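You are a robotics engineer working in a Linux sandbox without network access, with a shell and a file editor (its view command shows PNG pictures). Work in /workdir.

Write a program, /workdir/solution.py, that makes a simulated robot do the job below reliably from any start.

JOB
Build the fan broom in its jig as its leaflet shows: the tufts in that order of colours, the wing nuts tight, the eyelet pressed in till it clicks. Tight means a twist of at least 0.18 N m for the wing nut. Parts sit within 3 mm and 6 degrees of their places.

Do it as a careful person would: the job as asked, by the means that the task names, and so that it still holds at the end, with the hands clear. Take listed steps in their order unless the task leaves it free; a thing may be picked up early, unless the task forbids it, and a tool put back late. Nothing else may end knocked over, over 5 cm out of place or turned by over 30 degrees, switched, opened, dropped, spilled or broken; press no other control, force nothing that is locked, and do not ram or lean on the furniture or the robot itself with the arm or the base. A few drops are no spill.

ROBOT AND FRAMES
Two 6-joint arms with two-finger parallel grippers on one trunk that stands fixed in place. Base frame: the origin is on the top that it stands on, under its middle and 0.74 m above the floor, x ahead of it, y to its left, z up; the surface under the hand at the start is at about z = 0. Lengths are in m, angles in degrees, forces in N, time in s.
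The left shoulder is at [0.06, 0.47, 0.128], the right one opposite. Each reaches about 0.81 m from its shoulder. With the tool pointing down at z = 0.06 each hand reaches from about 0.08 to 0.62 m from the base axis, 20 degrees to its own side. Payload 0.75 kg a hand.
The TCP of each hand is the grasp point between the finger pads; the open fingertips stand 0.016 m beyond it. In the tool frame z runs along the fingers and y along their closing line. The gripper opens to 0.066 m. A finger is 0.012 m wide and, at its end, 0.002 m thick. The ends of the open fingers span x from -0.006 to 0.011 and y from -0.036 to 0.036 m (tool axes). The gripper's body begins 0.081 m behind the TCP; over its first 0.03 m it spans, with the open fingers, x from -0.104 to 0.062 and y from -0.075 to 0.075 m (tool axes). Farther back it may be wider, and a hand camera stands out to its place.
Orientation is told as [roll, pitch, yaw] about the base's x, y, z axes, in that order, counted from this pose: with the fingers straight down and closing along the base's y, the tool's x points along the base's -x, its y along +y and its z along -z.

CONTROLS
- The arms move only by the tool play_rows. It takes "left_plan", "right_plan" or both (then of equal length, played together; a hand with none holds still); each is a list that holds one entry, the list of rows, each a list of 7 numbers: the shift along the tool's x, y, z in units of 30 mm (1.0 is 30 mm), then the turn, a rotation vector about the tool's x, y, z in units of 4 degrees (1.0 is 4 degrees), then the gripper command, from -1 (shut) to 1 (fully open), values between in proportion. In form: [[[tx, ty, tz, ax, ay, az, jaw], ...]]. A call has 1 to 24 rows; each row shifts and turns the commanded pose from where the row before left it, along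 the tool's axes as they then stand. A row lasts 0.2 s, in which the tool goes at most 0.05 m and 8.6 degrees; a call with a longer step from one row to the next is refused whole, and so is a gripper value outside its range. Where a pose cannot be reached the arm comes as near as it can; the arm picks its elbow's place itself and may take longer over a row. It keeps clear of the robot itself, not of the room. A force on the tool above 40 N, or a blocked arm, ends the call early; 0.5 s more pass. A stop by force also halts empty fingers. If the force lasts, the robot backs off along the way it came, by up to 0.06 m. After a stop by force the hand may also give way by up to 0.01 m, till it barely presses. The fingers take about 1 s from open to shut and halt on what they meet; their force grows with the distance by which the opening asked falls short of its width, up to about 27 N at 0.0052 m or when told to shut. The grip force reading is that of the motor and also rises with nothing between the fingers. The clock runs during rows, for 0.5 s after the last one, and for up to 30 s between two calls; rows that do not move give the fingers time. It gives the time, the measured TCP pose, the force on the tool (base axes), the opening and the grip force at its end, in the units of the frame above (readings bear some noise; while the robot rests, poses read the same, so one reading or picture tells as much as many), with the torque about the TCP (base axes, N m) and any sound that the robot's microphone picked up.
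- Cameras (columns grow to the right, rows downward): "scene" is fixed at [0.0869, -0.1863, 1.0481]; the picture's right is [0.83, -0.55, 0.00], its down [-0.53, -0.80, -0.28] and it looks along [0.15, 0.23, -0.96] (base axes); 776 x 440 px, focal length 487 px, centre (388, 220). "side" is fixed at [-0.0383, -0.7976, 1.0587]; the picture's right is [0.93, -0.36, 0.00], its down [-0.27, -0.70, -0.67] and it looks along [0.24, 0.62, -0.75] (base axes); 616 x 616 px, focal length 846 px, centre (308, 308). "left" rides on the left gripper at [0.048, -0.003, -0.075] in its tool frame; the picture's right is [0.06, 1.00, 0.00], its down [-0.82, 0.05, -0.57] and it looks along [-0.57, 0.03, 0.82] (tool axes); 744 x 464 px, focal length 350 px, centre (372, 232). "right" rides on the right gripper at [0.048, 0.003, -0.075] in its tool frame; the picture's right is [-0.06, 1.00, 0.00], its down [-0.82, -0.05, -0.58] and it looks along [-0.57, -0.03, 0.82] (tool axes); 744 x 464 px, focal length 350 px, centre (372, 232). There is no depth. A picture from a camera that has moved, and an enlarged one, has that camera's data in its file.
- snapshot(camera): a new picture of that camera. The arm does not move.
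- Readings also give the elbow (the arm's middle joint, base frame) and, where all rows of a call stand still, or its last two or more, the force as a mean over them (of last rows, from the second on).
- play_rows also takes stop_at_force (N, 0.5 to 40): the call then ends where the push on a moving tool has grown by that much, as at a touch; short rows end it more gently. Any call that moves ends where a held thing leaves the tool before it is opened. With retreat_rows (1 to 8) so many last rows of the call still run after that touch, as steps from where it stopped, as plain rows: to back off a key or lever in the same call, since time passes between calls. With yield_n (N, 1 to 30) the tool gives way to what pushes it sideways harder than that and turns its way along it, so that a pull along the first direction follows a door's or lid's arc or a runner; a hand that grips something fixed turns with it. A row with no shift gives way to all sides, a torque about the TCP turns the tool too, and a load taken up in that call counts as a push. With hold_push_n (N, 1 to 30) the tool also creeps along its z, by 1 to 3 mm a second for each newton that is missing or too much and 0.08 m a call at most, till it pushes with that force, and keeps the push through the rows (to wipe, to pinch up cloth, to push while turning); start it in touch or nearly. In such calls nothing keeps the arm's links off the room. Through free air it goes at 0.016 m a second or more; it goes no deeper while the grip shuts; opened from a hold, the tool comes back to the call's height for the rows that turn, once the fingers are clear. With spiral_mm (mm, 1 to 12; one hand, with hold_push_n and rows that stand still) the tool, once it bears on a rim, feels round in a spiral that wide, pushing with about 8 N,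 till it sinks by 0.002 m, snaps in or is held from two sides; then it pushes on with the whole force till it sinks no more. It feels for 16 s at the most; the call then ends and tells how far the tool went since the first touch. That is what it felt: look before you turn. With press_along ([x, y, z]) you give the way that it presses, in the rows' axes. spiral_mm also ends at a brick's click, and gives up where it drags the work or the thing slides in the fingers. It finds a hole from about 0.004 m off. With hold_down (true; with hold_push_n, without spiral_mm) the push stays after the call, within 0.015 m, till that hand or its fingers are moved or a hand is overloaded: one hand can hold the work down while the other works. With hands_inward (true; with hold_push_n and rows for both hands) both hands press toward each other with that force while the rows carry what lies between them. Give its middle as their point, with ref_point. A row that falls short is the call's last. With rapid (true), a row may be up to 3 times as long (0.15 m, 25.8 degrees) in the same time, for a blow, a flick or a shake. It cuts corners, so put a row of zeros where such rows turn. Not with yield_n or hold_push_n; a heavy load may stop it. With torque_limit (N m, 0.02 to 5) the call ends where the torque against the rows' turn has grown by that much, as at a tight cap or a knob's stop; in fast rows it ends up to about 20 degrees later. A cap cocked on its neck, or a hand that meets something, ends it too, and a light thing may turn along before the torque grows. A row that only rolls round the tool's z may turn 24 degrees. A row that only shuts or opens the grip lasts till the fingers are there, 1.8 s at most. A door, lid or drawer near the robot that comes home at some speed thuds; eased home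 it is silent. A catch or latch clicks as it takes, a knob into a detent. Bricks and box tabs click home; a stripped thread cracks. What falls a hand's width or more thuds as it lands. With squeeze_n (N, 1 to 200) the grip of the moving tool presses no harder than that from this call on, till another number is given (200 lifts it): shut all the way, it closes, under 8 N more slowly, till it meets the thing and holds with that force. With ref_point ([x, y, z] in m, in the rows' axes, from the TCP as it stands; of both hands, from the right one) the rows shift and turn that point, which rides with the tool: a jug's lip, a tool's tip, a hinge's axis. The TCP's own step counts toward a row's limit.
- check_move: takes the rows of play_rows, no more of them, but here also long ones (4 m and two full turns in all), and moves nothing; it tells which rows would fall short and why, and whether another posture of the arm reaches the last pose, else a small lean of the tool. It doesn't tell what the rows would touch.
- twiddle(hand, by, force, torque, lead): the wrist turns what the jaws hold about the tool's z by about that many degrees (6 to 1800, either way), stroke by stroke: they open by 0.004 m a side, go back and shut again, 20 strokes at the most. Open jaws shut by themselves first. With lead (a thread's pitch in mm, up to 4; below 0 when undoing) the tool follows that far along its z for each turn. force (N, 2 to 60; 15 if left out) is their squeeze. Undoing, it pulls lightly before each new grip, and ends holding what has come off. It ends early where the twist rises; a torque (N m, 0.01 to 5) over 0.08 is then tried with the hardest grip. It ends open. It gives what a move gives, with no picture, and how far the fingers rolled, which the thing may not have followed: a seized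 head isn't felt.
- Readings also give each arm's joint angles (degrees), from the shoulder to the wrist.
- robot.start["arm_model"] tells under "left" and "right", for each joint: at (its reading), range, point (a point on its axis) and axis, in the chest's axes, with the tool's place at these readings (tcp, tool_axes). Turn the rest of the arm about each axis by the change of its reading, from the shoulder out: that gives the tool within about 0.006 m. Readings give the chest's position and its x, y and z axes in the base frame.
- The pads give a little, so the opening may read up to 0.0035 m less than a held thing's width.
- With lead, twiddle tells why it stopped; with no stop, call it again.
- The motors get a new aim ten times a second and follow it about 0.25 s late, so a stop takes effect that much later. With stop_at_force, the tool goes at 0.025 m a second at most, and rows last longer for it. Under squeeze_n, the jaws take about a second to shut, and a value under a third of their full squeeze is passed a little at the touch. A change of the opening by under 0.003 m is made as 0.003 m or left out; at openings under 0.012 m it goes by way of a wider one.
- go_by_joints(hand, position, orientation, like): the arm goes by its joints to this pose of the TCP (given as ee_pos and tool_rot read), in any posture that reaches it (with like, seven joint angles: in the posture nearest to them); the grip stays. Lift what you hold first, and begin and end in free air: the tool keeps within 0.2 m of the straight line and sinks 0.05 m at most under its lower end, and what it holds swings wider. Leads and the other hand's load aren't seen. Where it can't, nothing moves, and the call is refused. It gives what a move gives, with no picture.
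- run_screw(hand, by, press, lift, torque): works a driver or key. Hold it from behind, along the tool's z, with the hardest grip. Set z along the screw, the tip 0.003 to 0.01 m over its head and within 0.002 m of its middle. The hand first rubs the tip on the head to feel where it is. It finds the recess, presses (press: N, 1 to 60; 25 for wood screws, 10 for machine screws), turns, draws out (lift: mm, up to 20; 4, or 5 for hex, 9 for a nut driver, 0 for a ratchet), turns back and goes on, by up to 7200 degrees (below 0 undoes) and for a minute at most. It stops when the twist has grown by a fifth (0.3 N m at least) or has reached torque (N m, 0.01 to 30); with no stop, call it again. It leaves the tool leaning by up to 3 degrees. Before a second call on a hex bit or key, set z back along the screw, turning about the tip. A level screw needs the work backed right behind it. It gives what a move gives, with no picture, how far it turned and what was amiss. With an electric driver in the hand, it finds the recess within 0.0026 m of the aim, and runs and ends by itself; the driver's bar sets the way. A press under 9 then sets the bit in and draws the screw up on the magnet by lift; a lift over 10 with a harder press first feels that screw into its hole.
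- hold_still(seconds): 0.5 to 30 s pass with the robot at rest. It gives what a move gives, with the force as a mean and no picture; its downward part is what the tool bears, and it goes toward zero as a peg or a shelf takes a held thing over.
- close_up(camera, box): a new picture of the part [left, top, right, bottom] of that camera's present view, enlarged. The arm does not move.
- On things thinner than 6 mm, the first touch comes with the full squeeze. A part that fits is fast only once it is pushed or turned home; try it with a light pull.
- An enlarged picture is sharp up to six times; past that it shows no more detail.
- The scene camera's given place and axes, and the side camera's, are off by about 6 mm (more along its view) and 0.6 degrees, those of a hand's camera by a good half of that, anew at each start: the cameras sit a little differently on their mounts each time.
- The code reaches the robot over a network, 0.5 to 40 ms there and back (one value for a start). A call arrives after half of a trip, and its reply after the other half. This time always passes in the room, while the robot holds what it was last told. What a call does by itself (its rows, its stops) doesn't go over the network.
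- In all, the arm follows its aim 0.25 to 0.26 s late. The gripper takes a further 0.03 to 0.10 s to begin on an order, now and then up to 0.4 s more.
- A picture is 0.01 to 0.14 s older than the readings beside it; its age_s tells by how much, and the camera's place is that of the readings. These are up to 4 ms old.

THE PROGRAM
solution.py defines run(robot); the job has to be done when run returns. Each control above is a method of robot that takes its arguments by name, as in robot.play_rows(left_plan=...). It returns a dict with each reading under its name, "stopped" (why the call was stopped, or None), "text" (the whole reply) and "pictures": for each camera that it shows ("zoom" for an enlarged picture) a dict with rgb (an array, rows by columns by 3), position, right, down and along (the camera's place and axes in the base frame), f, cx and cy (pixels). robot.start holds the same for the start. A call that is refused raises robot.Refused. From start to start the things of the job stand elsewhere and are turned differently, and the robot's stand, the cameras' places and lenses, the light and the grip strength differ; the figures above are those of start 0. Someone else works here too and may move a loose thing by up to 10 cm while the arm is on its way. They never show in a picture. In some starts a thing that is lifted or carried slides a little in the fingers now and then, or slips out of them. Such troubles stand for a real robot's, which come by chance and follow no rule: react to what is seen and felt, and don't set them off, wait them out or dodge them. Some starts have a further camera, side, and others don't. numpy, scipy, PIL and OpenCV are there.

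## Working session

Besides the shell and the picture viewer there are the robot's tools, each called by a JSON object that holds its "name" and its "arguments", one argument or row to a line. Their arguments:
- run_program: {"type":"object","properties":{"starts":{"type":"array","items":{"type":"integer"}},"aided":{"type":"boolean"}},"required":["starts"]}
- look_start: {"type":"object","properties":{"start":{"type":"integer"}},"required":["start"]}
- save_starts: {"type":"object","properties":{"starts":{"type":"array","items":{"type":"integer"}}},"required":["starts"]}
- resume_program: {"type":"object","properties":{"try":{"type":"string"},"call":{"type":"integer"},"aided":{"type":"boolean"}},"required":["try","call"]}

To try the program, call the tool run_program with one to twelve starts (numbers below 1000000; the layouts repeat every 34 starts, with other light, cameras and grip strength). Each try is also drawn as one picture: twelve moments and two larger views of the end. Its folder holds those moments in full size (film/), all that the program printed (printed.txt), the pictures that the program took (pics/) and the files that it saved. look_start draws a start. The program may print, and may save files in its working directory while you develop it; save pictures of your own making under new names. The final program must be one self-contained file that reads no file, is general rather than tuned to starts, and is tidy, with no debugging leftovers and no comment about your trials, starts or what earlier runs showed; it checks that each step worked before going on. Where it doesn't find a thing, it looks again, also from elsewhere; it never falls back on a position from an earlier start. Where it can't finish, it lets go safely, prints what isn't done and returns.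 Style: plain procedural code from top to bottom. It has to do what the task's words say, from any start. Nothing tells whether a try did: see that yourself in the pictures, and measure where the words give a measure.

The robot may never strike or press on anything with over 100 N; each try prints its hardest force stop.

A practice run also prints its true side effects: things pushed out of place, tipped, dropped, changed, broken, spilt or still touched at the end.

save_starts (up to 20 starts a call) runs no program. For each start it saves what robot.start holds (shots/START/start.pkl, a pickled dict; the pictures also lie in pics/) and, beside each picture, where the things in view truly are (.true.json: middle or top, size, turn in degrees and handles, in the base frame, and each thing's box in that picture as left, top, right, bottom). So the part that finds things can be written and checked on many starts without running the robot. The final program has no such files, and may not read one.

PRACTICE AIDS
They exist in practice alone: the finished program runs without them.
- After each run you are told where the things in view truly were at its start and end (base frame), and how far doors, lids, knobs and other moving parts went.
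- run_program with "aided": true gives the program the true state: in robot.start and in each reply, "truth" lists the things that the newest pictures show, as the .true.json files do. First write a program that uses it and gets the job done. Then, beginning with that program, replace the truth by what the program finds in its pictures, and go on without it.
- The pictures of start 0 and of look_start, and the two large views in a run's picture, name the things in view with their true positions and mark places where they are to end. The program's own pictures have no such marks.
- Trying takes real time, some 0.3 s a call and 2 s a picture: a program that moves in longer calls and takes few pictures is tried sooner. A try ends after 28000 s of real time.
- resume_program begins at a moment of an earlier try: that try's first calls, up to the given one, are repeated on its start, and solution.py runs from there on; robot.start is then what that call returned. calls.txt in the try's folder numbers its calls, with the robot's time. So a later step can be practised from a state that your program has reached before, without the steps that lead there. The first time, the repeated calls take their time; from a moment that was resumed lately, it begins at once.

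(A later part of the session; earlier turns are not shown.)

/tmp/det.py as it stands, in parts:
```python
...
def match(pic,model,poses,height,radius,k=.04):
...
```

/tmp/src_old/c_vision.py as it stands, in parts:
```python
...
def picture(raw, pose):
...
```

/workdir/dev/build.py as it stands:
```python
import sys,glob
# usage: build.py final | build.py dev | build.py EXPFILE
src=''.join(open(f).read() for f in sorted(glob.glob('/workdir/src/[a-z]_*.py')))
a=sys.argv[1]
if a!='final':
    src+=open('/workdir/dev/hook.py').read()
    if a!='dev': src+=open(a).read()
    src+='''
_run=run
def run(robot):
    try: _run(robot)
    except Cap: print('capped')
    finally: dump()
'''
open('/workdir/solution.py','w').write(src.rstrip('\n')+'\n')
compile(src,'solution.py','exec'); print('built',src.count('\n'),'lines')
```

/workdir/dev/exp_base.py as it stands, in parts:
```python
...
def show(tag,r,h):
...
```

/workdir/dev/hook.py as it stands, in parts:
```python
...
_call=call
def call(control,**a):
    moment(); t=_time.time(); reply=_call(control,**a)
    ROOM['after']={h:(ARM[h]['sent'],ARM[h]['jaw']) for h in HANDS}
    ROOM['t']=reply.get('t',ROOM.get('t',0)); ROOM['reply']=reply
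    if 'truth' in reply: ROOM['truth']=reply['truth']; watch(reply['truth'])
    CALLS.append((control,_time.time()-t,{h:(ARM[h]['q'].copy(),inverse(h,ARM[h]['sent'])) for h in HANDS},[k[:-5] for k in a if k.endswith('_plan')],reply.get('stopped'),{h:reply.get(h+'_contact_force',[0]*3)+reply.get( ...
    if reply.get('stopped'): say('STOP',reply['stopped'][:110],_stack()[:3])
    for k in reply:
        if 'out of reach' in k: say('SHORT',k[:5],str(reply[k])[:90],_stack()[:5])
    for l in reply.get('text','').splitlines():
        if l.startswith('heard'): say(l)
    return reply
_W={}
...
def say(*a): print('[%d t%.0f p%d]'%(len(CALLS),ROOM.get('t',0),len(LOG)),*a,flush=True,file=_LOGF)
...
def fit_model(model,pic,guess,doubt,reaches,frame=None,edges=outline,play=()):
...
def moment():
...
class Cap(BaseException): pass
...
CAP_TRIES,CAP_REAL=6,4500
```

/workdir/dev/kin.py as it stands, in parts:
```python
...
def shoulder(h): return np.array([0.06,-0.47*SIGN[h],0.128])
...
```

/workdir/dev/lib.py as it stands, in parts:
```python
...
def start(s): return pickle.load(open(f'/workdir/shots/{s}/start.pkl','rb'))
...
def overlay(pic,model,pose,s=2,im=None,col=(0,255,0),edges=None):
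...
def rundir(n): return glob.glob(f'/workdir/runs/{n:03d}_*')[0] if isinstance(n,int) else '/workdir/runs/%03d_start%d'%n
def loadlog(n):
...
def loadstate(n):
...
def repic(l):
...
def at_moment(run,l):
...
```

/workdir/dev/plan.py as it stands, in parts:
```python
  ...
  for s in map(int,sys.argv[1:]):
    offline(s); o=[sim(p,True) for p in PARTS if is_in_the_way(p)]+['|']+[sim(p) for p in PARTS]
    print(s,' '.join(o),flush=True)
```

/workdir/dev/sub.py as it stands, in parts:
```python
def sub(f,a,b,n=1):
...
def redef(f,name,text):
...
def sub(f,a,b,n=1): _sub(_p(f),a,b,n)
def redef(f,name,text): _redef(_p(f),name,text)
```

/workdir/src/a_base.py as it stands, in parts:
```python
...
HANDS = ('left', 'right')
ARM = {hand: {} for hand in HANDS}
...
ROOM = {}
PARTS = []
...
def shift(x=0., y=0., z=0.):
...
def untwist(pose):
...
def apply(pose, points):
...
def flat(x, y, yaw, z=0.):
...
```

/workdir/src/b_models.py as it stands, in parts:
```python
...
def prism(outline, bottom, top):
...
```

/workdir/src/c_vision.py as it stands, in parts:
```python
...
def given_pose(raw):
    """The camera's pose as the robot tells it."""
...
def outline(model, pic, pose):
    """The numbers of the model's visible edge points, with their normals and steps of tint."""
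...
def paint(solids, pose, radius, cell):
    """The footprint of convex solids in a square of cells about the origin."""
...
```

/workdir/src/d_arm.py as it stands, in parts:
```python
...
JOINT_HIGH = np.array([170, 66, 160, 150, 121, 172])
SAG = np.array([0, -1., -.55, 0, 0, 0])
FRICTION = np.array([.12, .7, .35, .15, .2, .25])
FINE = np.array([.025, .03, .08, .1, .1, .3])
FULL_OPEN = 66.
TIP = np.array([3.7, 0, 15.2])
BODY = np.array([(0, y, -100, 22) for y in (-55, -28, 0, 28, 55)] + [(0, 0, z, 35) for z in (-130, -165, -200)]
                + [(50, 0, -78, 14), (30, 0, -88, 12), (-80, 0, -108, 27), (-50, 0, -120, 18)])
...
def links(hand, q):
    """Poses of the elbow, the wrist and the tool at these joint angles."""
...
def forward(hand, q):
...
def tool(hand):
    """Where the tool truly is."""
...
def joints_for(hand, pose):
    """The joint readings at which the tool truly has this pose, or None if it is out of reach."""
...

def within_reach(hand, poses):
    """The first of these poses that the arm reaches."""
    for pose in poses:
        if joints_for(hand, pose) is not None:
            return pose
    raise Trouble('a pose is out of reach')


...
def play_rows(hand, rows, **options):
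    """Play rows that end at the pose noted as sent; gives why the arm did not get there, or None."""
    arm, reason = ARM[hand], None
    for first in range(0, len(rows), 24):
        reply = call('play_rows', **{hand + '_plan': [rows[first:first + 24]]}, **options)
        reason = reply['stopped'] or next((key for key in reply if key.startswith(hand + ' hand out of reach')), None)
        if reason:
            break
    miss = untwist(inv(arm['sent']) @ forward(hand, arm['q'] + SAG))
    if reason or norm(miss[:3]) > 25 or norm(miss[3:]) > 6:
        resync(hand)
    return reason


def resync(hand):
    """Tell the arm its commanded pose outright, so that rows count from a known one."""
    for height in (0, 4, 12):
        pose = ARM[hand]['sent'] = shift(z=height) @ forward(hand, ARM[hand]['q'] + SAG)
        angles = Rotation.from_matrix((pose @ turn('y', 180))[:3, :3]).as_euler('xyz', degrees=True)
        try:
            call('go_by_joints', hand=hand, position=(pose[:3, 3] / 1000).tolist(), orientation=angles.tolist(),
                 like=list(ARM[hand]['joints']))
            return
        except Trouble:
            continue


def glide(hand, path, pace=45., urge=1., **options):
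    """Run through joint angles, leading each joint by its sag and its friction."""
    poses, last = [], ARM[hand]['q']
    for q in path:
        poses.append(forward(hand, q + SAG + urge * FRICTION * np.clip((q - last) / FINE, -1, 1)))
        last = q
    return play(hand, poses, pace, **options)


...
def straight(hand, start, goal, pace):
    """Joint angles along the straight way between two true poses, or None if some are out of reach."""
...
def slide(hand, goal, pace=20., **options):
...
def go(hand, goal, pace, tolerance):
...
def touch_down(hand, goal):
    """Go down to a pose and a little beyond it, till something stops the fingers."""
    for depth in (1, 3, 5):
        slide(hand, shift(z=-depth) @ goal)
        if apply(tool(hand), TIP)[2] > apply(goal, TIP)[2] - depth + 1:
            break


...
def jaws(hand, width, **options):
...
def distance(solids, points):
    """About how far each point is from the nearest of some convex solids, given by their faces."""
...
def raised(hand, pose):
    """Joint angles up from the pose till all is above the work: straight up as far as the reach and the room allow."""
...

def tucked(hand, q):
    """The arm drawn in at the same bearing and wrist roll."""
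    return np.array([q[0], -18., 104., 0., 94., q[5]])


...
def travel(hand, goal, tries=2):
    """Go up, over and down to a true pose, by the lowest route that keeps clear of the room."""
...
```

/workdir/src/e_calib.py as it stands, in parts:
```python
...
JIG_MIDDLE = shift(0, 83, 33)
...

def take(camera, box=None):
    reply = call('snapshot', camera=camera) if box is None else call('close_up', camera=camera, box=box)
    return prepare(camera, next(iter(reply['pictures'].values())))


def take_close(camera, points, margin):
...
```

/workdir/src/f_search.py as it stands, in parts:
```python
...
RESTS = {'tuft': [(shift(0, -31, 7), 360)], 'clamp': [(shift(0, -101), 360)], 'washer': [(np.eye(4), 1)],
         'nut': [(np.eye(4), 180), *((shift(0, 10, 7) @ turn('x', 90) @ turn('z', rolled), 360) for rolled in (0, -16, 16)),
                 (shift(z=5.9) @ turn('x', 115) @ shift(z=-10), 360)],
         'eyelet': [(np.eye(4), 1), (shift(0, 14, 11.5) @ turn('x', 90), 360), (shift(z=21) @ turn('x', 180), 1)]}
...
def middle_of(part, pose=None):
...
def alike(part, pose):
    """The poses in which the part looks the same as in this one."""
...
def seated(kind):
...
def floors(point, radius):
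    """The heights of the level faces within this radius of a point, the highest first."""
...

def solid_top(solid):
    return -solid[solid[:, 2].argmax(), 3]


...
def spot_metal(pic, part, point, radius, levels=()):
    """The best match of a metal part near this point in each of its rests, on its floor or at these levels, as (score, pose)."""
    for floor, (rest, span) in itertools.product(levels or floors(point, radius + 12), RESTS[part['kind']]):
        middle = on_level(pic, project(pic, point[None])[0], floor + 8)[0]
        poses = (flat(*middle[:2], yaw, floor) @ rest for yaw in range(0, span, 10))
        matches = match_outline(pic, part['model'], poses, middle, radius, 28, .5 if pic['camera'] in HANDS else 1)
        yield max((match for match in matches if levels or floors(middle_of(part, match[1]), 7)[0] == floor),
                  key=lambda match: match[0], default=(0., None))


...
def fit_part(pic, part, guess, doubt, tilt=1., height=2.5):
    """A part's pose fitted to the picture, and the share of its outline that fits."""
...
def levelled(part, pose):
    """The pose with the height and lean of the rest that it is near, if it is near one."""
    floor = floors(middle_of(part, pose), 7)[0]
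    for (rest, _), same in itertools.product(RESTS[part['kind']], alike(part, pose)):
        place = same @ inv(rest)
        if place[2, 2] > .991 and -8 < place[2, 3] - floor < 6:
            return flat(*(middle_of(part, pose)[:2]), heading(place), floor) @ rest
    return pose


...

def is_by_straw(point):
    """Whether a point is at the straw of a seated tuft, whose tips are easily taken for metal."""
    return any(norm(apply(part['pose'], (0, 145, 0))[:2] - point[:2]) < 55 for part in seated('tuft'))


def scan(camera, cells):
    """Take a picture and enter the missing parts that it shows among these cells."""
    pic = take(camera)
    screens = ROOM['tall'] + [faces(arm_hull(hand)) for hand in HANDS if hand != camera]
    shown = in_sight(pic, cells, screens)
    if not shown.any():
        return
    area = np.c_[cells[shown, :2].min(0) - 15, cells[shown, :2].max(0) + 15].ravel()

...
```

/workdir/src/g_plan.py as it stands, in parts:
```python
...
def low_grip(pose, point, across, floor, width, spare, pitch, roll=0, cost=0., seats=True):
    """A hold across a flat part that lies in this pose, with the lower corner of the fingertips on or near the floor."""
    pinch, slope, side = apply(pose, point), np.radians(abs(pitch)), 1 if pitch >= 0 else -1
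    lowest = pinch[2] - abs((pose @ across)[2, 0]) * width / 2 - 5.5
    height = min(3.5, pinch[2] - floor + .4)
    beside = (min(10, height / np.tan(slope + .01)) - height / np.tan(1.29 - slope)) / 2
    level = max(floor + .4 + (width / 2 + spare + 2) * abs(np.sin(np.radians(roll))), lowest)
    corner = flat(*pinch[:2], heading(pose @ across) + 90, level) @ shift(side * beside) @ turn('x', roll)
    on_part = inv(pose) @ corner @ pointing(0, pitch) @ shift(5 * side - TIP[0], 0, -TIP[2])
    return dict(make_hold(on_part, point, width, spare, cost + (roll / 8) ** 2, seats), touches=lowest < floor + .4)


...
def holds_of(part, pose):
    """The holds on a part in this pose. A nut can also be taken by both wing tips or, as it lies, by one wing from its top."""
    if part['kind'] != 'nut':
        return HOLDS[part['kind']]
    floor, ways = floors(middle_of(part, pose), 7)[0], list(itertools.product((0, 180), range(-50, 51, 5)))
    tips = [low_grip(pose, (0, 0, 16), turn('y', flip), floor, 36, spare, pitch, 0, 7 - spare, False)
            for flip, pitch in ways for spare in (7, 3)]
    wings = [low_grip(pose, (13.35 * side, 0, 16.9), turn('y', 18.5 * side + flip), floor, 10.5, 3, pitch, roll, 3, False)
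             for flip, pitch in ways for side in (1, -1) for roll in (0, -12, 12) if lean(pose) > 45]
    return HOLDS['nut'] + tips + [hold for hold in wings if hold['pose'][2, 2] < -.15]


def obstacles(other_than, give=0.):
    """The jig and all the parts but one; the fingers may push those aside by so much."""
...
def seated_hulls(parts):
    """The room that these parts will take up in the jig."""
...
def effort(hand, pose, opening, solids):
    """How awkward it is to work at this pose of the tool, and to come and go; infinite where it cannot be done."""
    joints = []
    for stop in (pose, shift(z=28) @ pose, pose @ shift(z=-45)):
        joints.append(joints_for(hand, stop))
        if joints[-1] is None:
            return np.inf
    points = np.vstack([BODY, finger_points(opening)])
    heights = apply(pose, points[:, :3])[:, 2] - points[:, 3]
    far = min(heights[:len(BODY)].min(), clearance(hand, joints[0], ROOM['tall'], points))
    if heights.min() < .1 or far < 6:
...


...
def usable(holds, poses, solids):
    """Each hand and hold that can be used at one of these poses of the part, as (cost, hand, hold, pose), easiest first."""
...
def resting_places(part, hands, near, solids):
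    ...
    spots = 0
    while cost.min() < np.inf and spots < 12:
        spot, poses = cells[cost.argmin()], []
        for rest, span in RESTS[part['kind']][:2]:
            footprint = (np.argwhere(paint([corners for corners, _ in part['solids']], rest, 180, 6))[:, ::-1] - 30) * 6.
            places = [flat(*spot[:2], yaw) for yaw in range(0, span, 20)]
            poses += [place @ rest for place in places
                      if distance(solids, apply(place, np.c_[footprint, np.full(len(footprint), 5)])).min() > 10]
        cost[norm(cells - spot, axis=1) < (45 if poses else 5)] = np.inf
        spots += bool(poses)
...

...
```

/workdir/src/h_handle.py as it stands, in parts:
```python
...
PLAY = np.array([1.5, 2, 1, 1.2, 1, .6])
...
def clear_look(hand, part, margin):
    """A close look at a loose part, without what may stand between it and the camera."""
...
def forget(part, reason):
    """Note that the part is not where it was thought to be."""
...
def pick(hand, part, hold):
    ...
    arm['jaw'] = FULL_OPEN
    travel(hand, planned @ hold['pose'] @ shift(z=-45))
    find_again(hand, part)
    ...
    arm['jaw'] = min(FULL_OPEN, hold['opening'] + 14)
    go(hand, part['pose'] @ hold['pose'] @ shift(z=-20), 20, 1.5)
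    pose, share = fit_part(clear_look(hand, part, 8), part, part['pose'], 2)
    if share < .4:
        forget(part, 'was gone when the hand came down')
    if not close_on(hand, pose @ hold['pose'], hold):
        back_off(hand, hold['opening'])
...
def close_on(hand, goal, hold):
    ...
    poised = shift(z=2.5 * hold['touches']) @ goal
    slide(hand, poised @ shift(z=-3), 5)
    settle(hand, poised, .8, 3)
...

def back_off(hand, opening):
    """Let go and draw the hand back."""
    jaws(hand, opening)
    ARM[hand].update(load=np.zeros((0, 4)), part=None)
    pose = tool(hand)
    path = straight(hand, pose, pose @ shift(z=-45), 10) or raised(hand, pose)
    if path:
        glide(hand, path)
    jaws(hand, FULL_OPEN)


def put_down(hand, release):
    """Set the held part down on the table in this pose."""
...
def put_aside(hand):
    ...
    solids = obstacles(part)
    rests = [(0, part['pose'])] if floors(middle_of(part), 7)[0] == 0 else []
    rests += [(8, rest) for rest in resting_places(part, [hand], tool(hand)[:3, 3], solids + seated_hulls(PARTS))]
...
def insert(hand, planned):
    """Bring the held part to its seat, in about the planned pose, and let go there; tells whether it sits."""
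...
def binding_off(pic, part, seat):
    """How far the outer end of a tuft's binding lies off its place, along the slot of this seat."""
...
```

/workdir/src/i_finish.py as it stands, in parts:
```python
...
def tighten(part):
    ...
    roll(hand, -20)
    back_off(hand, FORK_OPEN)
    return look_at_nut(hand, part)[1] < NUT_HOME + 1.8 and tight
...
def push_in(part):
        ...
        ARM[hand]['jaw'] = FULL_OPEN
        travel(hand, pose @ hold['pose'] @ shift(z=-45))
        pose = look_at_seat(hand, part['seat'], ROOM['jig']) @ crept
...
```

View /workdir/viz/a.png

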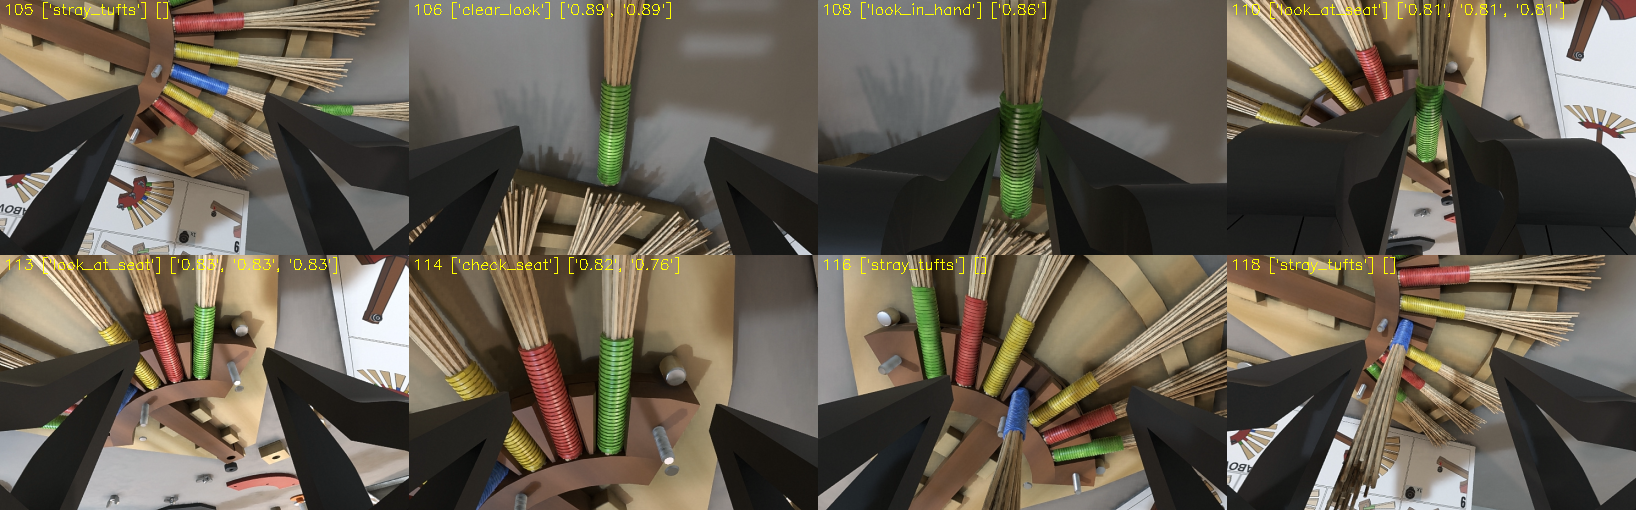

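View /workdir/viz/show.png

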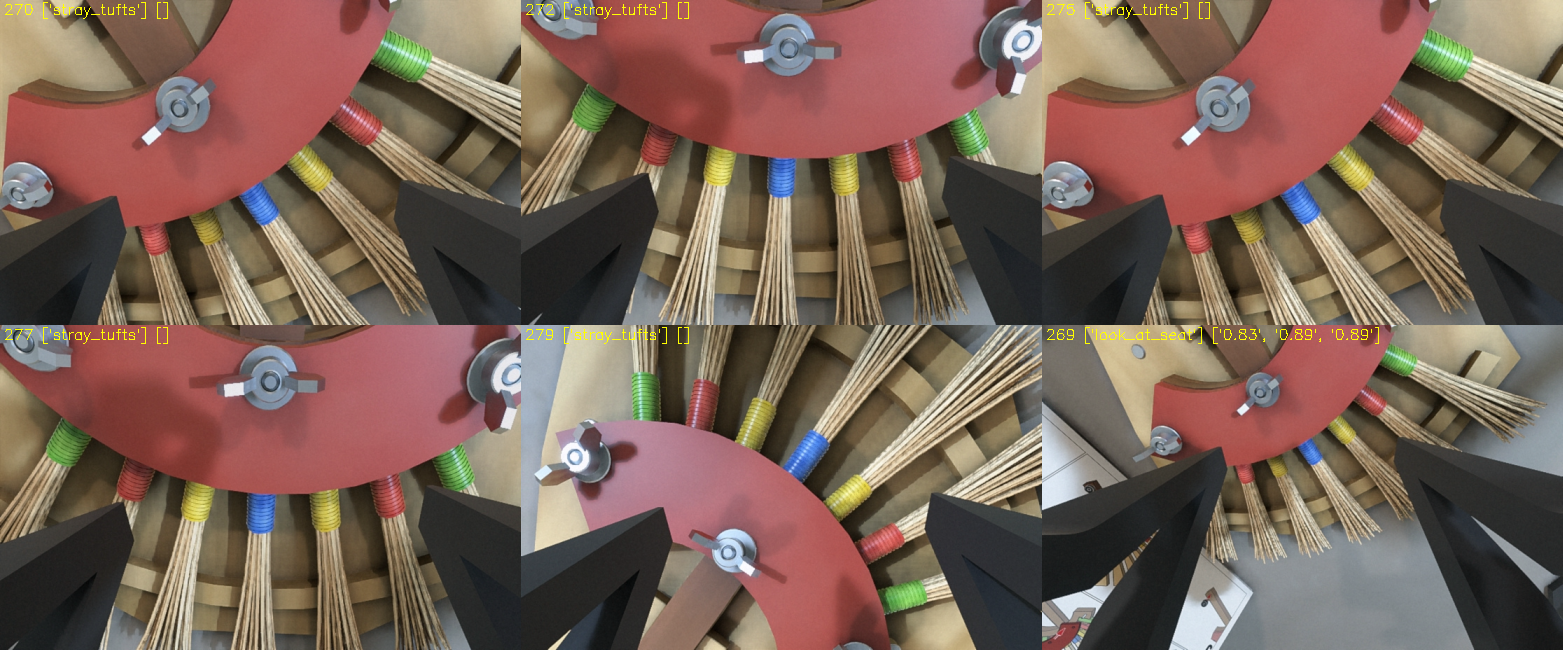

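```bash
cd /workdir/dev; ./py <<'EOF'
run=(48,14); loadstate(run); L=loadlog(run); ims=[]
for i in (269,271,274,276,278):
    at_moment(run,L[i]); a=repic(L[i]); b=repic(L[i+1])
    f=max(L[i]['fits'],key=lambda f:f['share']); jig=f['pose']
    doubt=np.r_[3,3,2,.5,.5,.5,PLAY/2]
    r=fit_model(ROOM['model'],b,jig,doubt,(14,8,4,3),jig@JIG_MIDDLE,play=ROOM['play'])
    tufts=seated('tuft')
    print(i,'cam moved',untwist(inv(a['pose'])@b['pose']).round(2),'age',L[i]['raw'].get('age_s'),L[i+1]['raw'].get('age_s'),'refit',untwist(inv(jig@JIG_MIDDLE)@r[0]@JIG_MIDDLE).round(1),'%.2f'%r[1],r[4].round(1))
    print('   ',[round(binding_off(b,p,jig@p['seat']),1) for p in tufts],[round(binding_off(a,p,jig@p['seat']),1) for p in tufts],[round(binding_off(b,p,r[0]@p['seat']),1) for p in tufts])
    ims.append(overlay(b,ROOM['model'],jig,1))
cv2.imwrite('/workdir/viz/show.png',np.vstack([np.hstack(ims[:2]),np.hstack(ims[2:4])])[...,::-1])
EOF
```

```text
269 cam moved [-0. -0.  0. -0.  0. -0.] age 0.095 0.09 refit [ 0.  -0.  -0.2 -0.   0.  -0.1] 0.83 [-0.  -1.3  0.6  0.4  1.  -0.1]
    [np.float64(0.3), np.float64(0.8), np.float64(-0.7), np.float64(0.8), np.float64(-0.7), np.float64(1.3), inf] [np.float64(0.3), np.float64(1.3), np.float64(-0.2), np.float64(0.8), np.float64(-0.7), np.float64(0.8), inf] [np.float64(0.3), np.float64(0.8), np.float64(-0.7), np.float64(0.8), np.float64(-0.2), np.float64(1.3), inf]
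271 cam moved [-0.  0. -0.  0.  0. -0.] age 0.102 0.103 refit [-0.9 -1.2 -2.6 -0.3  0.  -0. ] 0.88 [-0.1 -1.6  0.3  0.6  1.  -0.2]
    [np.float64(-2.2), np.float64(-1.7), np.float64(-3.7), np.float64(-1.7), inf, inf, np.float64(-2.7)] [np.float64(0.3), np.float64(0.8), np.float64(-0.2), np.float64(0.8), inf, inf, np.float64(0.3)] [np.float64(0.8), np.float64(1.3), np.float64(-0.2), np.float64(0.8), inf, inf, np.float64(0.3)]
274 cam moved [-0. -0.  0.  0. -0. -0.] age 0.086 0.087 refit [ 0.4  0.7  1.3  0.2 -0.1 -0.1] 0.81 [-0.1 -1.2  0.5  0.3  1.1 -0.3]
    [np.float64(2.3), np.float64(2.3), np.float64(1.8), np.float64(2.3), np.float64(1.8), np.float64(2.3), inf] [np.float64(0.3), np.float64(0.8), np.float64(-0.2), np.float64(0.8), np.float64(-0.7), np.float64(1.3), inf] [np.float64(0.8), np.float64(1.3), np.float64(-0.2), np.float64(0.8), np.float64(-0.2), np.float64(1.3), inf]
276 cam moved [ 0.  0.  0.  0.  0. -0.] age 0.1 0.085 refit [-0.1  0.2  3.9  0.2  0.1 -0.1] 0.87 [-0.2 -1.4  0.5  0.2  1.  -0.3]
    [np.float64(3.3), np.float64(3.8), np.float64(1.8), np.float64(3.8), inf, inf, np.float64(2.8)] [np.float64(0.3), np.float64(0.8), np.float64(-0.2), np.float64(0.8), inf, inf, np.float64(0.3)] [np.float64(0.3), np.float64(1.3), np.float64(-0.7), np.float64(0.8), inf, inf, np.float64(0.3)]
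278 cam moved [ 0. -0.  0.  0.  0. -0.] age 0.087 0.088 refit [-0.3  1.6 -0.6  0.3 -0.  -0. ] 0.83 [-0.1 -1.3  0.3  0.2  1.  -0.2]
    [np.float64(2.3), np.float64(2.8), np.float64(1.3), np.float64(2.8), np.float64(0.8), np.float64(1.3), inf] [np.float64(0.8), np.float64(1.3), np.float64(-0.2), np.float64(0.8), inf, np.float64(1.3), inf] [np.float64(0.8), np.float64(1.3), np.float64(-0.2), np.float64(1.3), inf, np.float64(1.3), inf]
```

View /workdir/viz/show.png

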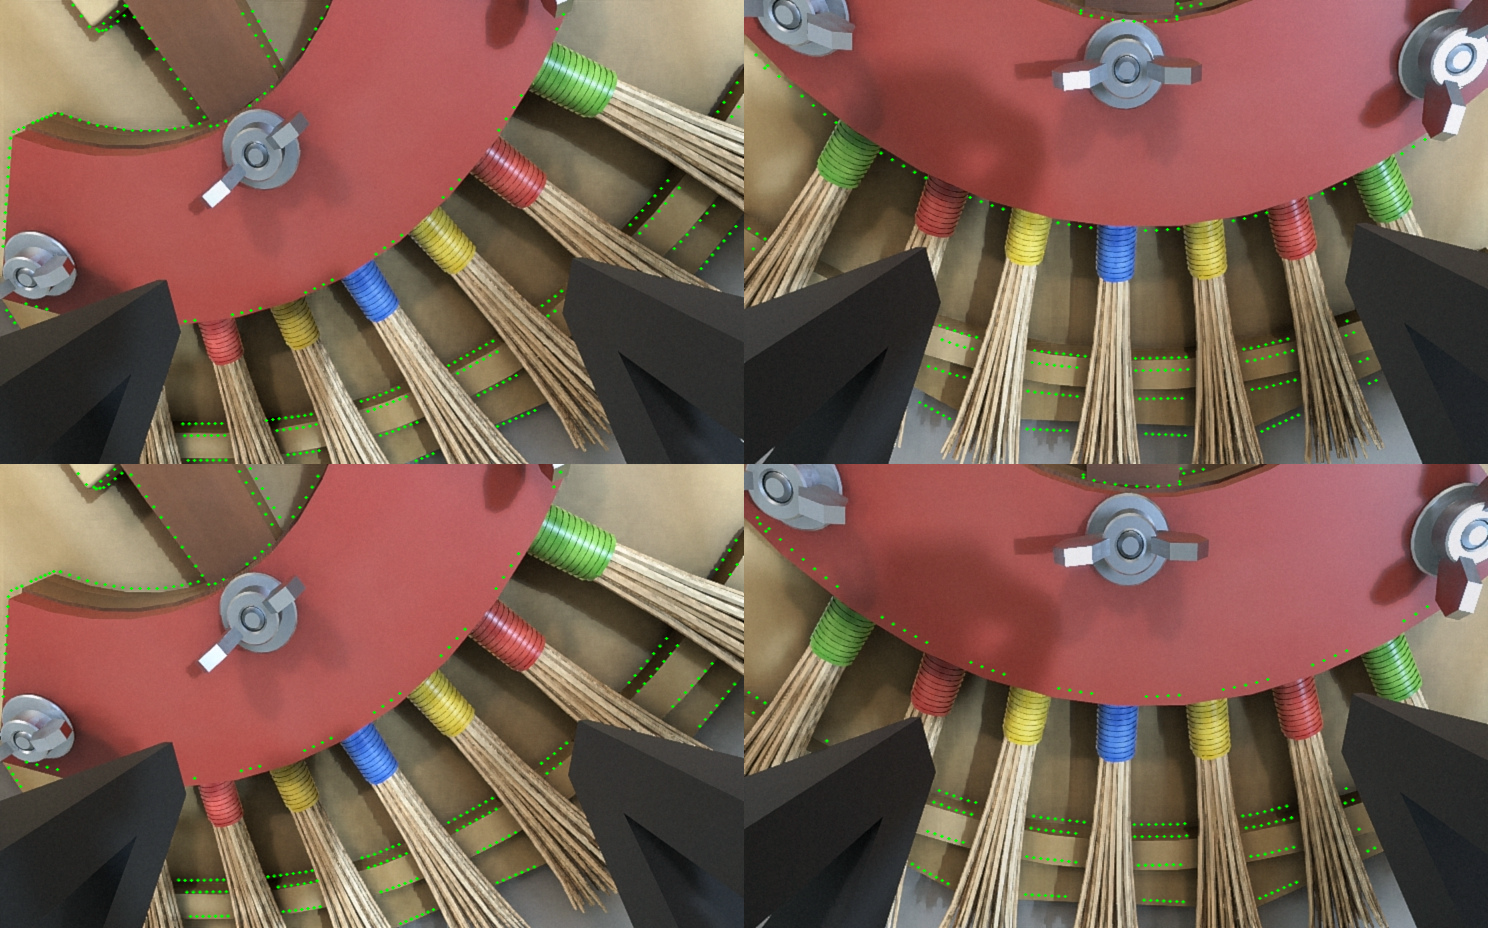

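```bash
cd /workdir/dev; ./py <<'EOF'
run=(48,14); loadstate(run); L=loadlog(run); ims=[]
def rel(l): return inv(forward(l['camera'],l['arm']['q']))@given_pose(l['raw'])
ref={h:rel(next(l for l in L if l['camera']==h)) for h in HANDS}
for i in range(262,282):
    l=L[i]; r=l['raw']
    print(i,l['stack'][:3],untwist(inv(ref[l['camera']])@rel(l)).round(2),round(r['f'],1),round(r['cx'],1),round(r['cy'],1),r['rgb'].shape,[k for k in r if k not in('rgb','position','right','down','along','f','cx','cy','age_s')])
D=np.array([untwist(inv(ref[l['camera']])@rel(l)) for l in L if l['camera'] in HANDS]); print(np.percentile(np.abs(D),[50,90,99,100],axis=0))
EOF
```

```text
262 ['take', 'take_close', 'close_look'] [ 0.31  0.03 -0.61 -0.06 -0.01 -0.03] 902.1 346.2 340.3 (464, 744, 3) []
263 ['take', 'look_at_seat', 'look_past'] [ 0.31  0.03 -0.61 -0.06 -0.01 -0.03] 350.0 372.0 232.0 (464, 744, 3) []
264 ['take', 'take_close', 'find_mark'] [ 0.31  0.03 -0.61 -0.07 -0.01 -0.03] 1399.8 328.0 928.0 (464, 744, 3) []
265 ['take', 'take_close', 'close_look'] [ 0.29 -0.29 -0.35 -0.06  0.01  0.01] 902.1 346.2 340.3 (464, 744, 3) []
266 ['take', 'take_close', 'close_look'] [ 0.29  0.14 -0.16 -0.   -0.04 -0.01] 900.9 345.0 340.1 (464, 744, 3) []
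267 ['take', 'look_at_seat', 'check_seat'] [ 0.92  0.37 -0.6  -0.04 -0.05 -0.02] 350.0 372.0 232.0 (464, 744, 3) []
268 ['take', 'take_close', 'close_look'] [ 0.87  0.55 -0.72 -0.08 -0.04 -0.01] 1147.0 337.6 574.5 (464, 744, 3) []
269 ['take', 'look_at_seat', 'stray_tufts'] [ 0.62  0.06 -0.42  0.01 -0.02  0.05] 350.0 372.0 232.0 (464, 744, 3) []
270 ['take', 'take_close', 'stray_tufts'] [ 0.63  0.12 -0.51 -0.01 -0.02  0.05] 563.6 352.7 373.6 (464, 744, 3) []
271 ['take', 'look_at_seat', 'stray_tufts'] [ 0.73 -0.05 -0.35 -0.08 -0.08 -0.01] 350.0 372.0 232.0 (464, 744, 3) []
272 ['take', 'take_close', 'stray_tufts'] [ 0.65  1.79 -2.6  -0.34 -0.19 -0.11] 597.0 378.8 346.3 (464, 744, 3) []
273 ['take', 'take_close', 'close_look'] [ 0.2  -0.17  0.05 -0.06  0.   -0.03] 1268.6 341.2 605.4 (464, 744, 3) []
274 ['take', 'look_at_seat', 'stray_tufts'] [ 0.46 -0.15 -0.6  -0.02 -0.    0.06] 350.0 372.0 232.0 (464, 744, 3) []
275 ['take', 'take_close', 'stray_tufts'] [ 0.04 -0.79  0.28  0.14 -0.02  0.05] 559.9 358.4 371.2 (464, 744, 3) []
276 ['take', 'look_at_seat', 'stray_tufts'] [ 0.54 -0.36  0.32  0.   -0.14  0.03] 350.0 372.0 232.0 (464, 744, 3) []
277 ['take', 'take_close', 'stray_tufts'] [ 0.49 -1.05  1.55  0.07 -0.21  0.08] 594.8 374.5 351.8 (464, 744, 3) []
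278 ['take', 'look_at_seat', 'stray_tufts'] [ 0.07  0.17 -0.51  0.11  0.    0.03] 350.0 372.0 232.0 (464, 744, 3) []
279 ['take', 'take_close', 'stray_tufts'] [-0.13  0.65 -0.78 -0.18 -0.09  0.01] 527.2 378.8 348.0 (464, 744, 3) []
280 ['take', 'look_at_seat', 'look_at_nut'] [ 0.2   0.24 -0.38  0.01  0.03 -0.03] 350.0 372.0 232.0 (464, 744, 3) []
281 ['take', 'take_close', 'close_look'] [ 0.26  0.31 -0.33 -0.01  0.02 -0.03] 990.0 325.3 390.4 (464, 744, 3) []
[[0.33 0.32 0.31 0.04 0.06 0.03]
 [0.6  0.88 0.67 0.09 0.13 0.08]
 [0.86 1.29 0.98 0.15 0.19 0.13]
 [1.03 1.79 2.6  0.34 0.21 0.16]]
```

```bash
cd /workdir/dev; ./py <<'EOF'
run=(48,14); loadstate(run); L=loadlog(run); ims=[]
for i in (262,263,264,271,272,276,277):
    r=L[i]['raw']; print(i,r['position'],r['right'],r['along'],r['age_s'])
S=start(14); print(S['right_ee_pos'],S['right_tool_rot'],S['pictures']['right']['position'],S['pictures']['right']['along'])
np.set_printoptions(precision=2)
for run in ((48,14),(48,1),(48,21),(48,32)):
    loadstate(run); L=loadlog(run); C=pickle.load(open(rundir(run)+'/calls.pkl','rb'))
    def rel(l): return inv(forward(l['camera'],l['arm']['q']))@given_pose(l['raw'])
    for h in HANDS:
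        I=[i for i,l in enumerate(L) if l['camera']==h]
        ref=rel(L[I[0]]); D=np.array([untwist(inv(ref)@rel(L[i])) for i in I]); D-=np.median(D,0)
        prev=[next(c for c in C[L[i]['call']-1::-1] if c[0] not in('snapshot','close_up','check_move'))[0] for i in I]
        first=[C[L[i]['call']-2][0] not in('snapshot','close_up') for i in I]
        for kind in ('play_rows','go_by_joints'):
            for f in (True,False):
                m=(np.array(prev)==kind)&(np.array(first)==f)
                if m.sum()>3: print(run,h,kind,'first' if f else 'later',m.sum(),np.percentile(norm(D[m,:3],axis=1),[50,90,100]),np.percentile(norm(D[m,3:],axis=1),[50,90,100]))
EOF
grep -m3 -A12 "snapshot" ../runs/048_start14/calls.txt | head -5; ls ../runs/048_start14
```

```text
262 [ 0.32 -0.18  0.15] [-0.6   0.8   0.05] [ 0.45  0.39 -0.81] 0.088
263 [ 0.32 -0.18  0.15] [-0.6   0.8   0.05] [ 0.45  0.39 -0.81] 0.088
264 [ 0.32 -0.18  0.15] [-0.6   0.8   0.05] [ 0.45  0.39 -0.81] 0.091
271 [ 0.33 -0.04  0.22] [-1.    0.01  0.04] [-0.03  0.61 -0.79] 0.102
272 [ 0.33 -0.04  0.23] [-1.    0.01  0.03] [-0.02  0.61 -0.79] 0.103
276 [ 0.33 -0.04  0.22] [-1.    0.    0.03] [-0.02  0.61 -0.79] 0.1
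277 [ 0.33 -0.04  0.22] [-1.    0.    0.03] [-0.02  0.61 -0.79] 0.085
[0.3954, -0.4689, 0.203] [0.1, 0.8, -0.1] [ 0.35 -0.47  0.28] [ 0.56 -0.03 -0.83]
(48, 14) left play_rows first 41 [0.33 0.77 1.28] [0.07 0.1  0.15]
(48, 14) left play_rows later 7 [0.35 0.59 0.65] [0.04 0.06 0.06]
(48, 14) left go_by_joints first 48 [0.39 0.94 1.3 ] [0.06 0.1  0.13]
(48, 14) left go_by_joints later 22 [0.39 0.77 0.99] [0.07 0.13 0.21]
(48, 14) right play_rows first 55 [0.33 0.54 0.69] [0.06 0.12 0.14]
(48, 14) right play_rows later 16 [0.47 0.71 0.78] [0.11 0.15 0.17]
(48, 14) right go_by_joints first 67 [0.26 0.52 0.78] [0.07 0.12 0.15]
(48, 14) right go_by_joints later 55 [0.33 0.72 2.87] [0.05 0.17 0.36]
(48, 1) left play_rows first 49 [0.4  0.94 1.24] [0.07 0.13 0.22]
(48, 1) left play_rows later 10 [0.29 0.64 0.67] [0.07 0.12 0.15]
(48, 1) left go_by_joints first 42 [0.42 0.95 1.32] [0.08 0.16 0.21]
(48, 1) left go_by_joints later 22 [0.43 0.67 1.76] [0.08 0.19 0.23]
(48, 1) right play_rows first 33 [0.35 0.55 0.73] [0.09 0.16 0.18]
(48, 1) right play_rows later 4 [0.49 0.69 0.75] [0.06 0.11 0.11]
(48, 1) right go_by_joints first 42 [0.32 0.51 0.57] [0.1  0.17 0.19]
(48, 1) right go_by_joints later 20 [0.35 0.6  2.34] [0.08 0.16 0.17]
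(48, 21) left play_rows first 36 [0.26 0.54 1.06] [0.05 0.07 0.1 ]
(48, 21) left play_rows later 6 [0.3  0.45 0.52] [0.06 0.08 0.08]
(48, 21) left go_by_joints first 34 [0.35 0.91 1.07] [0.05 0.08 0.11]
(48, 21) left go_by_joints later 14 [0.24 0.6  1.03] [0.05 0.08 0.12]
(48, 21) right play_rows first 61 [0.3  0.55 0.75] [0.06 0.1  0.15]
(48, 21) right play_rows later 15 [0.36 0.47 0.74] [0.05 0.09 0.09]
(48, 21) right go_by_joints first 66 [0.28 0.5  0.59] [0.06 0.08 0.17]
(48, 21) right go_by_joints later 50 [0.26 0.44 1.77] [0.06 0.09 0.24]
(48, 32) left play_rows first 30 [0.35 0.62 1.  ] [0.05 0.07 0.08]
(48, 32) left play_rows later 6 [0.35 0.5  0.6 ] [0.05 0.07 0.07]
(48, 32) left go_by_joints first 29 [0.37 0.99 1.26] [0.06 0.08 0.1 ]
(48, 32) left go_by_joints later 25 [0.8  1.39 2.16] [0.07 0.17 0.32]
(48, 32) right play_rows first 50 [0.38 0.57 0.84] [0.06 0.09 0.11]
(48, 32) right play_rows later 9 [0.35 0.51 0.69] [0.07 0.12 0.13]
(48, 32) right go_by_joints first 57 [0.27 0.51 0.95] [0.05 0.07 0.1 ]
(48, 32) right go_by_joints later 59 [0.37 1.51 1.94] [0.07 0.33 0.42]
4 3.8 s snapshot
5 4.6 s go_by_joints
6 5.7 s play_rows
7 6.5 s go_by_joints
8 6.5 s snapshot
calls.pkl
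calls.txt
film
film.png
log.pkl
log.txt
moments.pkl
pics
printed.txt
solution.py
state.pkl
```

```bash
cd /workdir; cp -r src src_048; cat > /tmp/e1.py <<'EOF'
import sys; sys.path.insert(0,'/workdir/dev')
from sub import sub, redef
sub('d_arm',"""SAG = np.array([0, -1., -.55, 0, 0, 0])
FRICTION = np.array([.12, .7, .35, .15, .2, .25])
""","""FRICTION = np.array([.12, .1, .35, .15, .2, .25])
""")
sub('d_arm',"""def within_reach(hand, poses):""",'''def command(hand, q, urge=0.):
    """The pose to command so that the arm rests at these joint angles or, with an urge for each joint, moves on to them.

    The joints sag and have friction; at the shoulder both grow with the wrist's distance.
    """
    reach = norm(links(hand, q)[1][:2, 3] - shoulder(hand)[:2]) / 1000
    return forward(hand, q + (0, .13 - 2.65 * reach, -.5, 0, 0, 0) + urge * (FRICTION + (0, 1.4 * reach, 0, 0, 0, 0)))


def within_reach(hand, poses):''')
sub('d_arm',"forward(hand, arm['q'] + SAG)","command(hand, arm['q'])")
sub('d_arm',"forward(hand, ARM[hand]['q'] + SAG)","command(hand, ARM[hand]['q'])")
sub('d_arm',"forward(hand, q + SAG + urge * FRICTION * np.clip((q - last) / FINE, -1, 1))","command(hand, q, urge * np.clip((q - last) / FINE, -1, 1))")
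sub('d_arm',"- depth + 1:","- depth + 1.5:")
sub('d_arm',"""def tucked(hand, q):""",'''def stand_off(pose):
    """Where the tool comes from and goes back to when it works at this pose."""
    return shift(z=HOVER) @ pose @ shift(z=-20)


def tucked(hand, q):''')
sub('d_arm',"FULL_OPEN = 66.\n","FULL_OPEN = 66.\nHOVER = 28.\n")
sub('e_calib',"""def take(camera, box=None):
""",'''def take(camera, box=None):
    """A new picture. An arm at rest may still creep, so its readings are renewed first."""
    if camera in HANDS:
        call('hold_still', seconds=.5)
''')
# floors
sub('f_search',"""def solid_top(solid):""",'''def floor_of(part, pose):
    """The height of the face that the part lies on in this pose."""
    lowest = apply(pose, part['model']['corners'])[:, 2].min()
    return min(floors(middle_of(part, pose), 7), key=lambda floor: abs(floor - lowest))


def is_by_straw(point):
    """Whether a point is at the straw of a seated tuft, whose tips are easily taken for metal."""
    return any(norm(apply(part['pose'], (0, 145, 0))[:2] - point[:2]) < 55 for part in seated('tuft'))


def is_open_floor(point, floor):
    """Whether a part at this point can lie on this floor: on the topmost one there, or under the straw."""
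    return floor in floors(point, 7)[:1 + is_by_straw(point)]


def solid_top(solid):''')
s=open('/workdir/src/f_search.py').read()
i=s.rindex('def is_by_straw'); j=s.index('def scan(')
open('/workdir/src/f_search.py','w').write(s[:i]+s[j:])
sub('f_search',"floors(middle_of(part, match[1]), 7)[0] == floor)","is_open_floor(middle_of(part, match[1]), floor))")
sub('f_search',"    floor = floors(middle_of(part, pose), 7)[0]\n","    floor = floor_of(part, pose)\n")
sub('g_plan',"floor, ways = floors(middle_of(part, pose), 7)[0],","floor, ways = floor_of(part, pose),")
sub('h_handle',"if floors(middle_of(part), 7)[0] == 0 else []","if floor_of(part, part['pose']) == 0 else []")
# touch for all low grips
sub('g_plan',"""    level = max(floor + .4 + (width / 2 + spare + 2) * abs(np.sin(np.radians(roll))), lowest)
""","""    touches = lowest < floor + 4
    level = floor + .4 + (width / 2 + spare + 2) * abs(np.sin(np.radians(roll))) if touches else lowest
""")
sub('g_plan',"touches=lowest < floor + .4)","touches=touches)")
sub('g_plan',"(pose, shift(z=28) @ pose, pose @ shift(z=-45))","(pose, shift(z=HOVER) @ pose, stand_off(pose))")
redef('g_plan','is_in_the_way','''
def footprint(part, pose):
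    """Points low and at the straw's height over all of the table that the part covers in this pose."""
    cells = np.argwhere(paint(part['pieces'], shift(*-pose[:3, 3]) @ pose, 180, 6))[:, ::-1]
    return prism((cells - 30) * 6. + pose[:2, 3], 5, 27)


def is_in_the_way(part):
    """Whether the parts that go in before this one would overhang it or hem it in."""
    before = seated_hulls(itertools.takewhile(lambda other: other is not part, PARTS))
    if part['pose'] is None or not before or distance(before, middle_of(part)[None])[0] > 150:
        return False
    now, later = ([grasp[0] for grasp in usable(holds_of(part, part['pose']), alike(part, part['pose']), solids)] + [99]
                  for solids in (obstacles(part), obstacles(part) + before))
    return later[0] > now[0] + 1.5 or distance(before, footprint(part, part['pose'])).min() < 10
''')
sub('g_plan',"""        spot, poses = cells[cost.argmin()], []
        for rest, span in RESTS[part['kind']][:2]:
            footprint = (np.argwhere(paint([corners for corners, _ in part['solids']], rest, 180, 6))[:, ::-1] - 30) * 6.
            places = [flat(*spot[:2], yaw) for yaw in range(0, span, 20)]
            poses += [place @ rest for place in places
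                      if distance(solids, apply(place, np.c_[footprint, np.full(len(footprint), 5)])).min() > 10]
""","""        spot = cells[cost.argmin()]
        poses = [flat(*spot[:2], yaw) @ rest for rest, span in RESTS[part['kind']][:2] for yaw in range(0, span, 20)]
        poses = [pose for pose in poses if distance(solids, footprint(part, pose)).min() > 10]
""")
sub('h_handle',"travel(hand, planned @ hold['pose'] @ shift(z=-45))","travel(hand, stand_off(planned @ hold['pose']))")
sub('h_handle',"""    go(hand, part['pose'] @ hold['pose'] @ shift(z=-20), 20, 1.5)
    pose, share = fit_part(clear_look(hand, part, 8), part, part['pose'], 2)
    if share < .4:
        forget(part, 'was gone when the hand came down')
""","""    go(hand, shift(z=HOVER) @ part['pose'] @ hold['pose'], 20, 1.5)
    pic = clear_look(hand, part, 8)
    pose, share = fit_part(pic, part, part['pose'], 2)
    if len(outline(part['model'], pic, part['pose'])[0]) < 30:
        pose = part['pose']
    elif share < .4:
        forget(part, 'was gone when the hand came down')
""")
sub('h_handle',"slide(hand, poised @ shift(z=-3), 5)","slide(hand, shift(z=3) @ poised, 5)")
redef('h_handle','back_off','''
def back_off(hand, opening):
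    """Let go, lift the fingers clear and draw the hand back."""
    jaws(hand, opening)
    ARM[hand].update(load=np.zeros((0, 4)), part=None)
    pose = tool(hand)
    up, back = straight(hand, pose, shift(z=HOVER) @ pose, 10), joints_for(hand, stand_off(pose))
    path = up + [back] if up and back is not None else straight(hand, pose, pose @ shift(z=-45), 10) or raised(hand, pose)
    if path:
        glide(hand, path)
    jaws(hand, FULL_OPEN)
''')
sub('i_finish',"travel(hand, pose @ hold['pose'] @ shift(z=-45))","travel(hand, stand_off(pose @ hold['pose']))")
# real-time cap in every call
sub('dev/hook.py',"    moment(); t=_time.time(); reply=_call(control,**a)\n","    if _time.time()-_T0>CAP_REAL+400: say('CAP TROUBLE time'); raise Cap()\n    moment(); t=_time.time(); reply=_call(control,**a)\n    if control=='close_up' and 'keys' not in _W: _W['keys']=say('KEYS',list(reply))\n")
EOF
python3 /tmp/e1.py; grep -n "SAG" src/*.py dev/*.py exp/*.py | head; cat dev/plan.py; python3 dev/build.py dev
```

```text
exp/common.py:60:    r=call('play_rows',**{hand+'_plan':[[list(map(float,x)) for x in rows]]},**o); ARM[hand]['sent']=forward(hand,ARM[hand]['q']+SAG); return r
exp/e1.py:60:    r=call('play_rows',**{hand+'_plan':[[list(map(float,x)) for x in rows]]},**o); ARM[hand]['sent']=forward(hand,ARM[hand]['q']+SAG); return r
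exp/e2.py:60:    r=call('play_rows',**{hand+'_plan':[[list(map(float,x)) for x in rows]]},**o); ARM[hand]['sent']=forward(hand,ARM[hand]['q']+SAG); return r
exp/ident.py:13:            if mode=='sh': play(h,[forward(h,q+SAG+np.array([0,d,0,0,0,0])) for d in (.7,1.,1.3)])
exp/ident.py:14:            if mode=='cart': play(h,[shift(z=-d)@forward(h,q+SAG) for d in (6,10)])
exp/ident.py:15:            if mode=='cartslow': play(h,[shift(z=-d)@forward(h,q+SAG) for d in (0,2,4,6,8,10)])
exp/n2.py:60:    r=call('play_rows',**{hand+'_plan':[[list(map(float,x)) for x in rows]]},**o); ARM[hand]['sent']=forward(hand,ARM[hand]['q']+SAG); return r
exp/n3.py:60:    r=call('play_rows',**{hand+'_plan':[[list(map(float,x)) for x in rows]]},**o); ARM[hand]['sent']=forward(hand,ARM[hand]['q']+SAG); return r
exp/n4.py:60:    r=call('play_rows',**{hand+'_plan':[[list(map(float,x)) for x in rows]]},**o); ARM[hand]['sent']=forward(hand,ARM[hand]['q']+SAG); return r
exp/n5.py:60:    r=call('play_rows',**{hand+'_plan':[[list(map(float,x)) for x in rows]]},**o); ARM[hand]['sent']=forward(hand,ARM[hand]['q']+SAG); return r
exec(open('/workdir/dev/lib.py').read())
JM=make_model(jig_solids(),3)
ORDER=((0,BLUE),(-1,YELLOW),(1,YELLOW),(-2,RED),(2,RED),(-3,GREEN),(3,GREEN))
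LF=pickle.load(open('/workdir/dev/leaflets.pkl','rb'))
def offline(s):
    ROOM.update(jig=true_jig(s),leaflet=LF[s] if LF[s] is not None else shift(170,95),views=[],model=JM); lay_out_room()
    for hand in HANDS: ARM[hand].update(offsets=np.zeros(6),jaw=66.,width=66.,load=np.zeros((0,4)),part=None)
    T=sorted(true_parts(s),key=lambda p:p['pose'][0,3]); PARTS[:]=[]
    steps=[('tuft',c,turn('z',-12*slot)@shift(0,95,27),.5) for slot,c in ORDER]+[('clamp',None,shift(z=FAN_TOP),1.5)]+[('washer',None,shift(*st,CLAMP_TOP),5.5) for st in STUDS]+[('nut',None,shift(*st,51),0) for st in STUDS]+[('eyelet',None,shift(*EYE_HOLE,19.5),0)]
    for k,c,seat,rel in steps:
        i=[i for i,p in enumerate(T) if (p['kind'],p['colour'])==(k,c)][0]; p=T.pop(i); p.update(seat=seat,rel=rel); PARTS.append(p)
def sim(part,aside=False):
    out=''; kind=part['kind']
    for k in range(1 if aside else 4):
        t=time.time()
        try: hand,hold,st,goal,final=plan(part,[ROOM['jig']@shift(z=part['rel'])@part['seat']@turn('z',a) for a in range(0,360,15 if kind in METAL else 360)],aside) or [][0]
        except (Trouble,IndexError) as e: return out+'FAIL(%s)%s%s'%(str(e)[:7],kind,where(part))
        c=ROOM['plan cost']; out+='%s%s%.0f'%('' if k else kind[0]+':',hand[0].upper() if final else hand[0],c)+('(%d,%d)'%(lean(st@hold['pose']),lean(goal@hold['pose'])) if c>22 else '')+('[%.0fs]'%(time.time()-t) if time.time()-t>15 else '')+('w' if hold['width']==10.5 else '*' if hold['cost']>2.9 else '')
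        if final: break
        part['pose']=flat(*goal[:2,3],heading(goal)) if kind=='nut' and lean(goal)<25 else goal
    if not aside: part['pose']=ROOM['jig']@part['seat']; part['done']=True
    return out if aside or c>7 or k>(kind=='nut') or hold['cost']>2.9 or (kind=='nut' and '(' in out) else '.'
def where(p): return middle_of(p)[:2].round().astype(int).tolist()
if __name__=='__main__':
  for s in map(int,sys.argv[1:]):
    offline(s); o=[sim(p,True) for p in PARTS if is_in_the_way(p)]+['|']+[sim(p) for p in PARTS]
    print(s,' '.join(o),flush=True)
built 2373 lines
```

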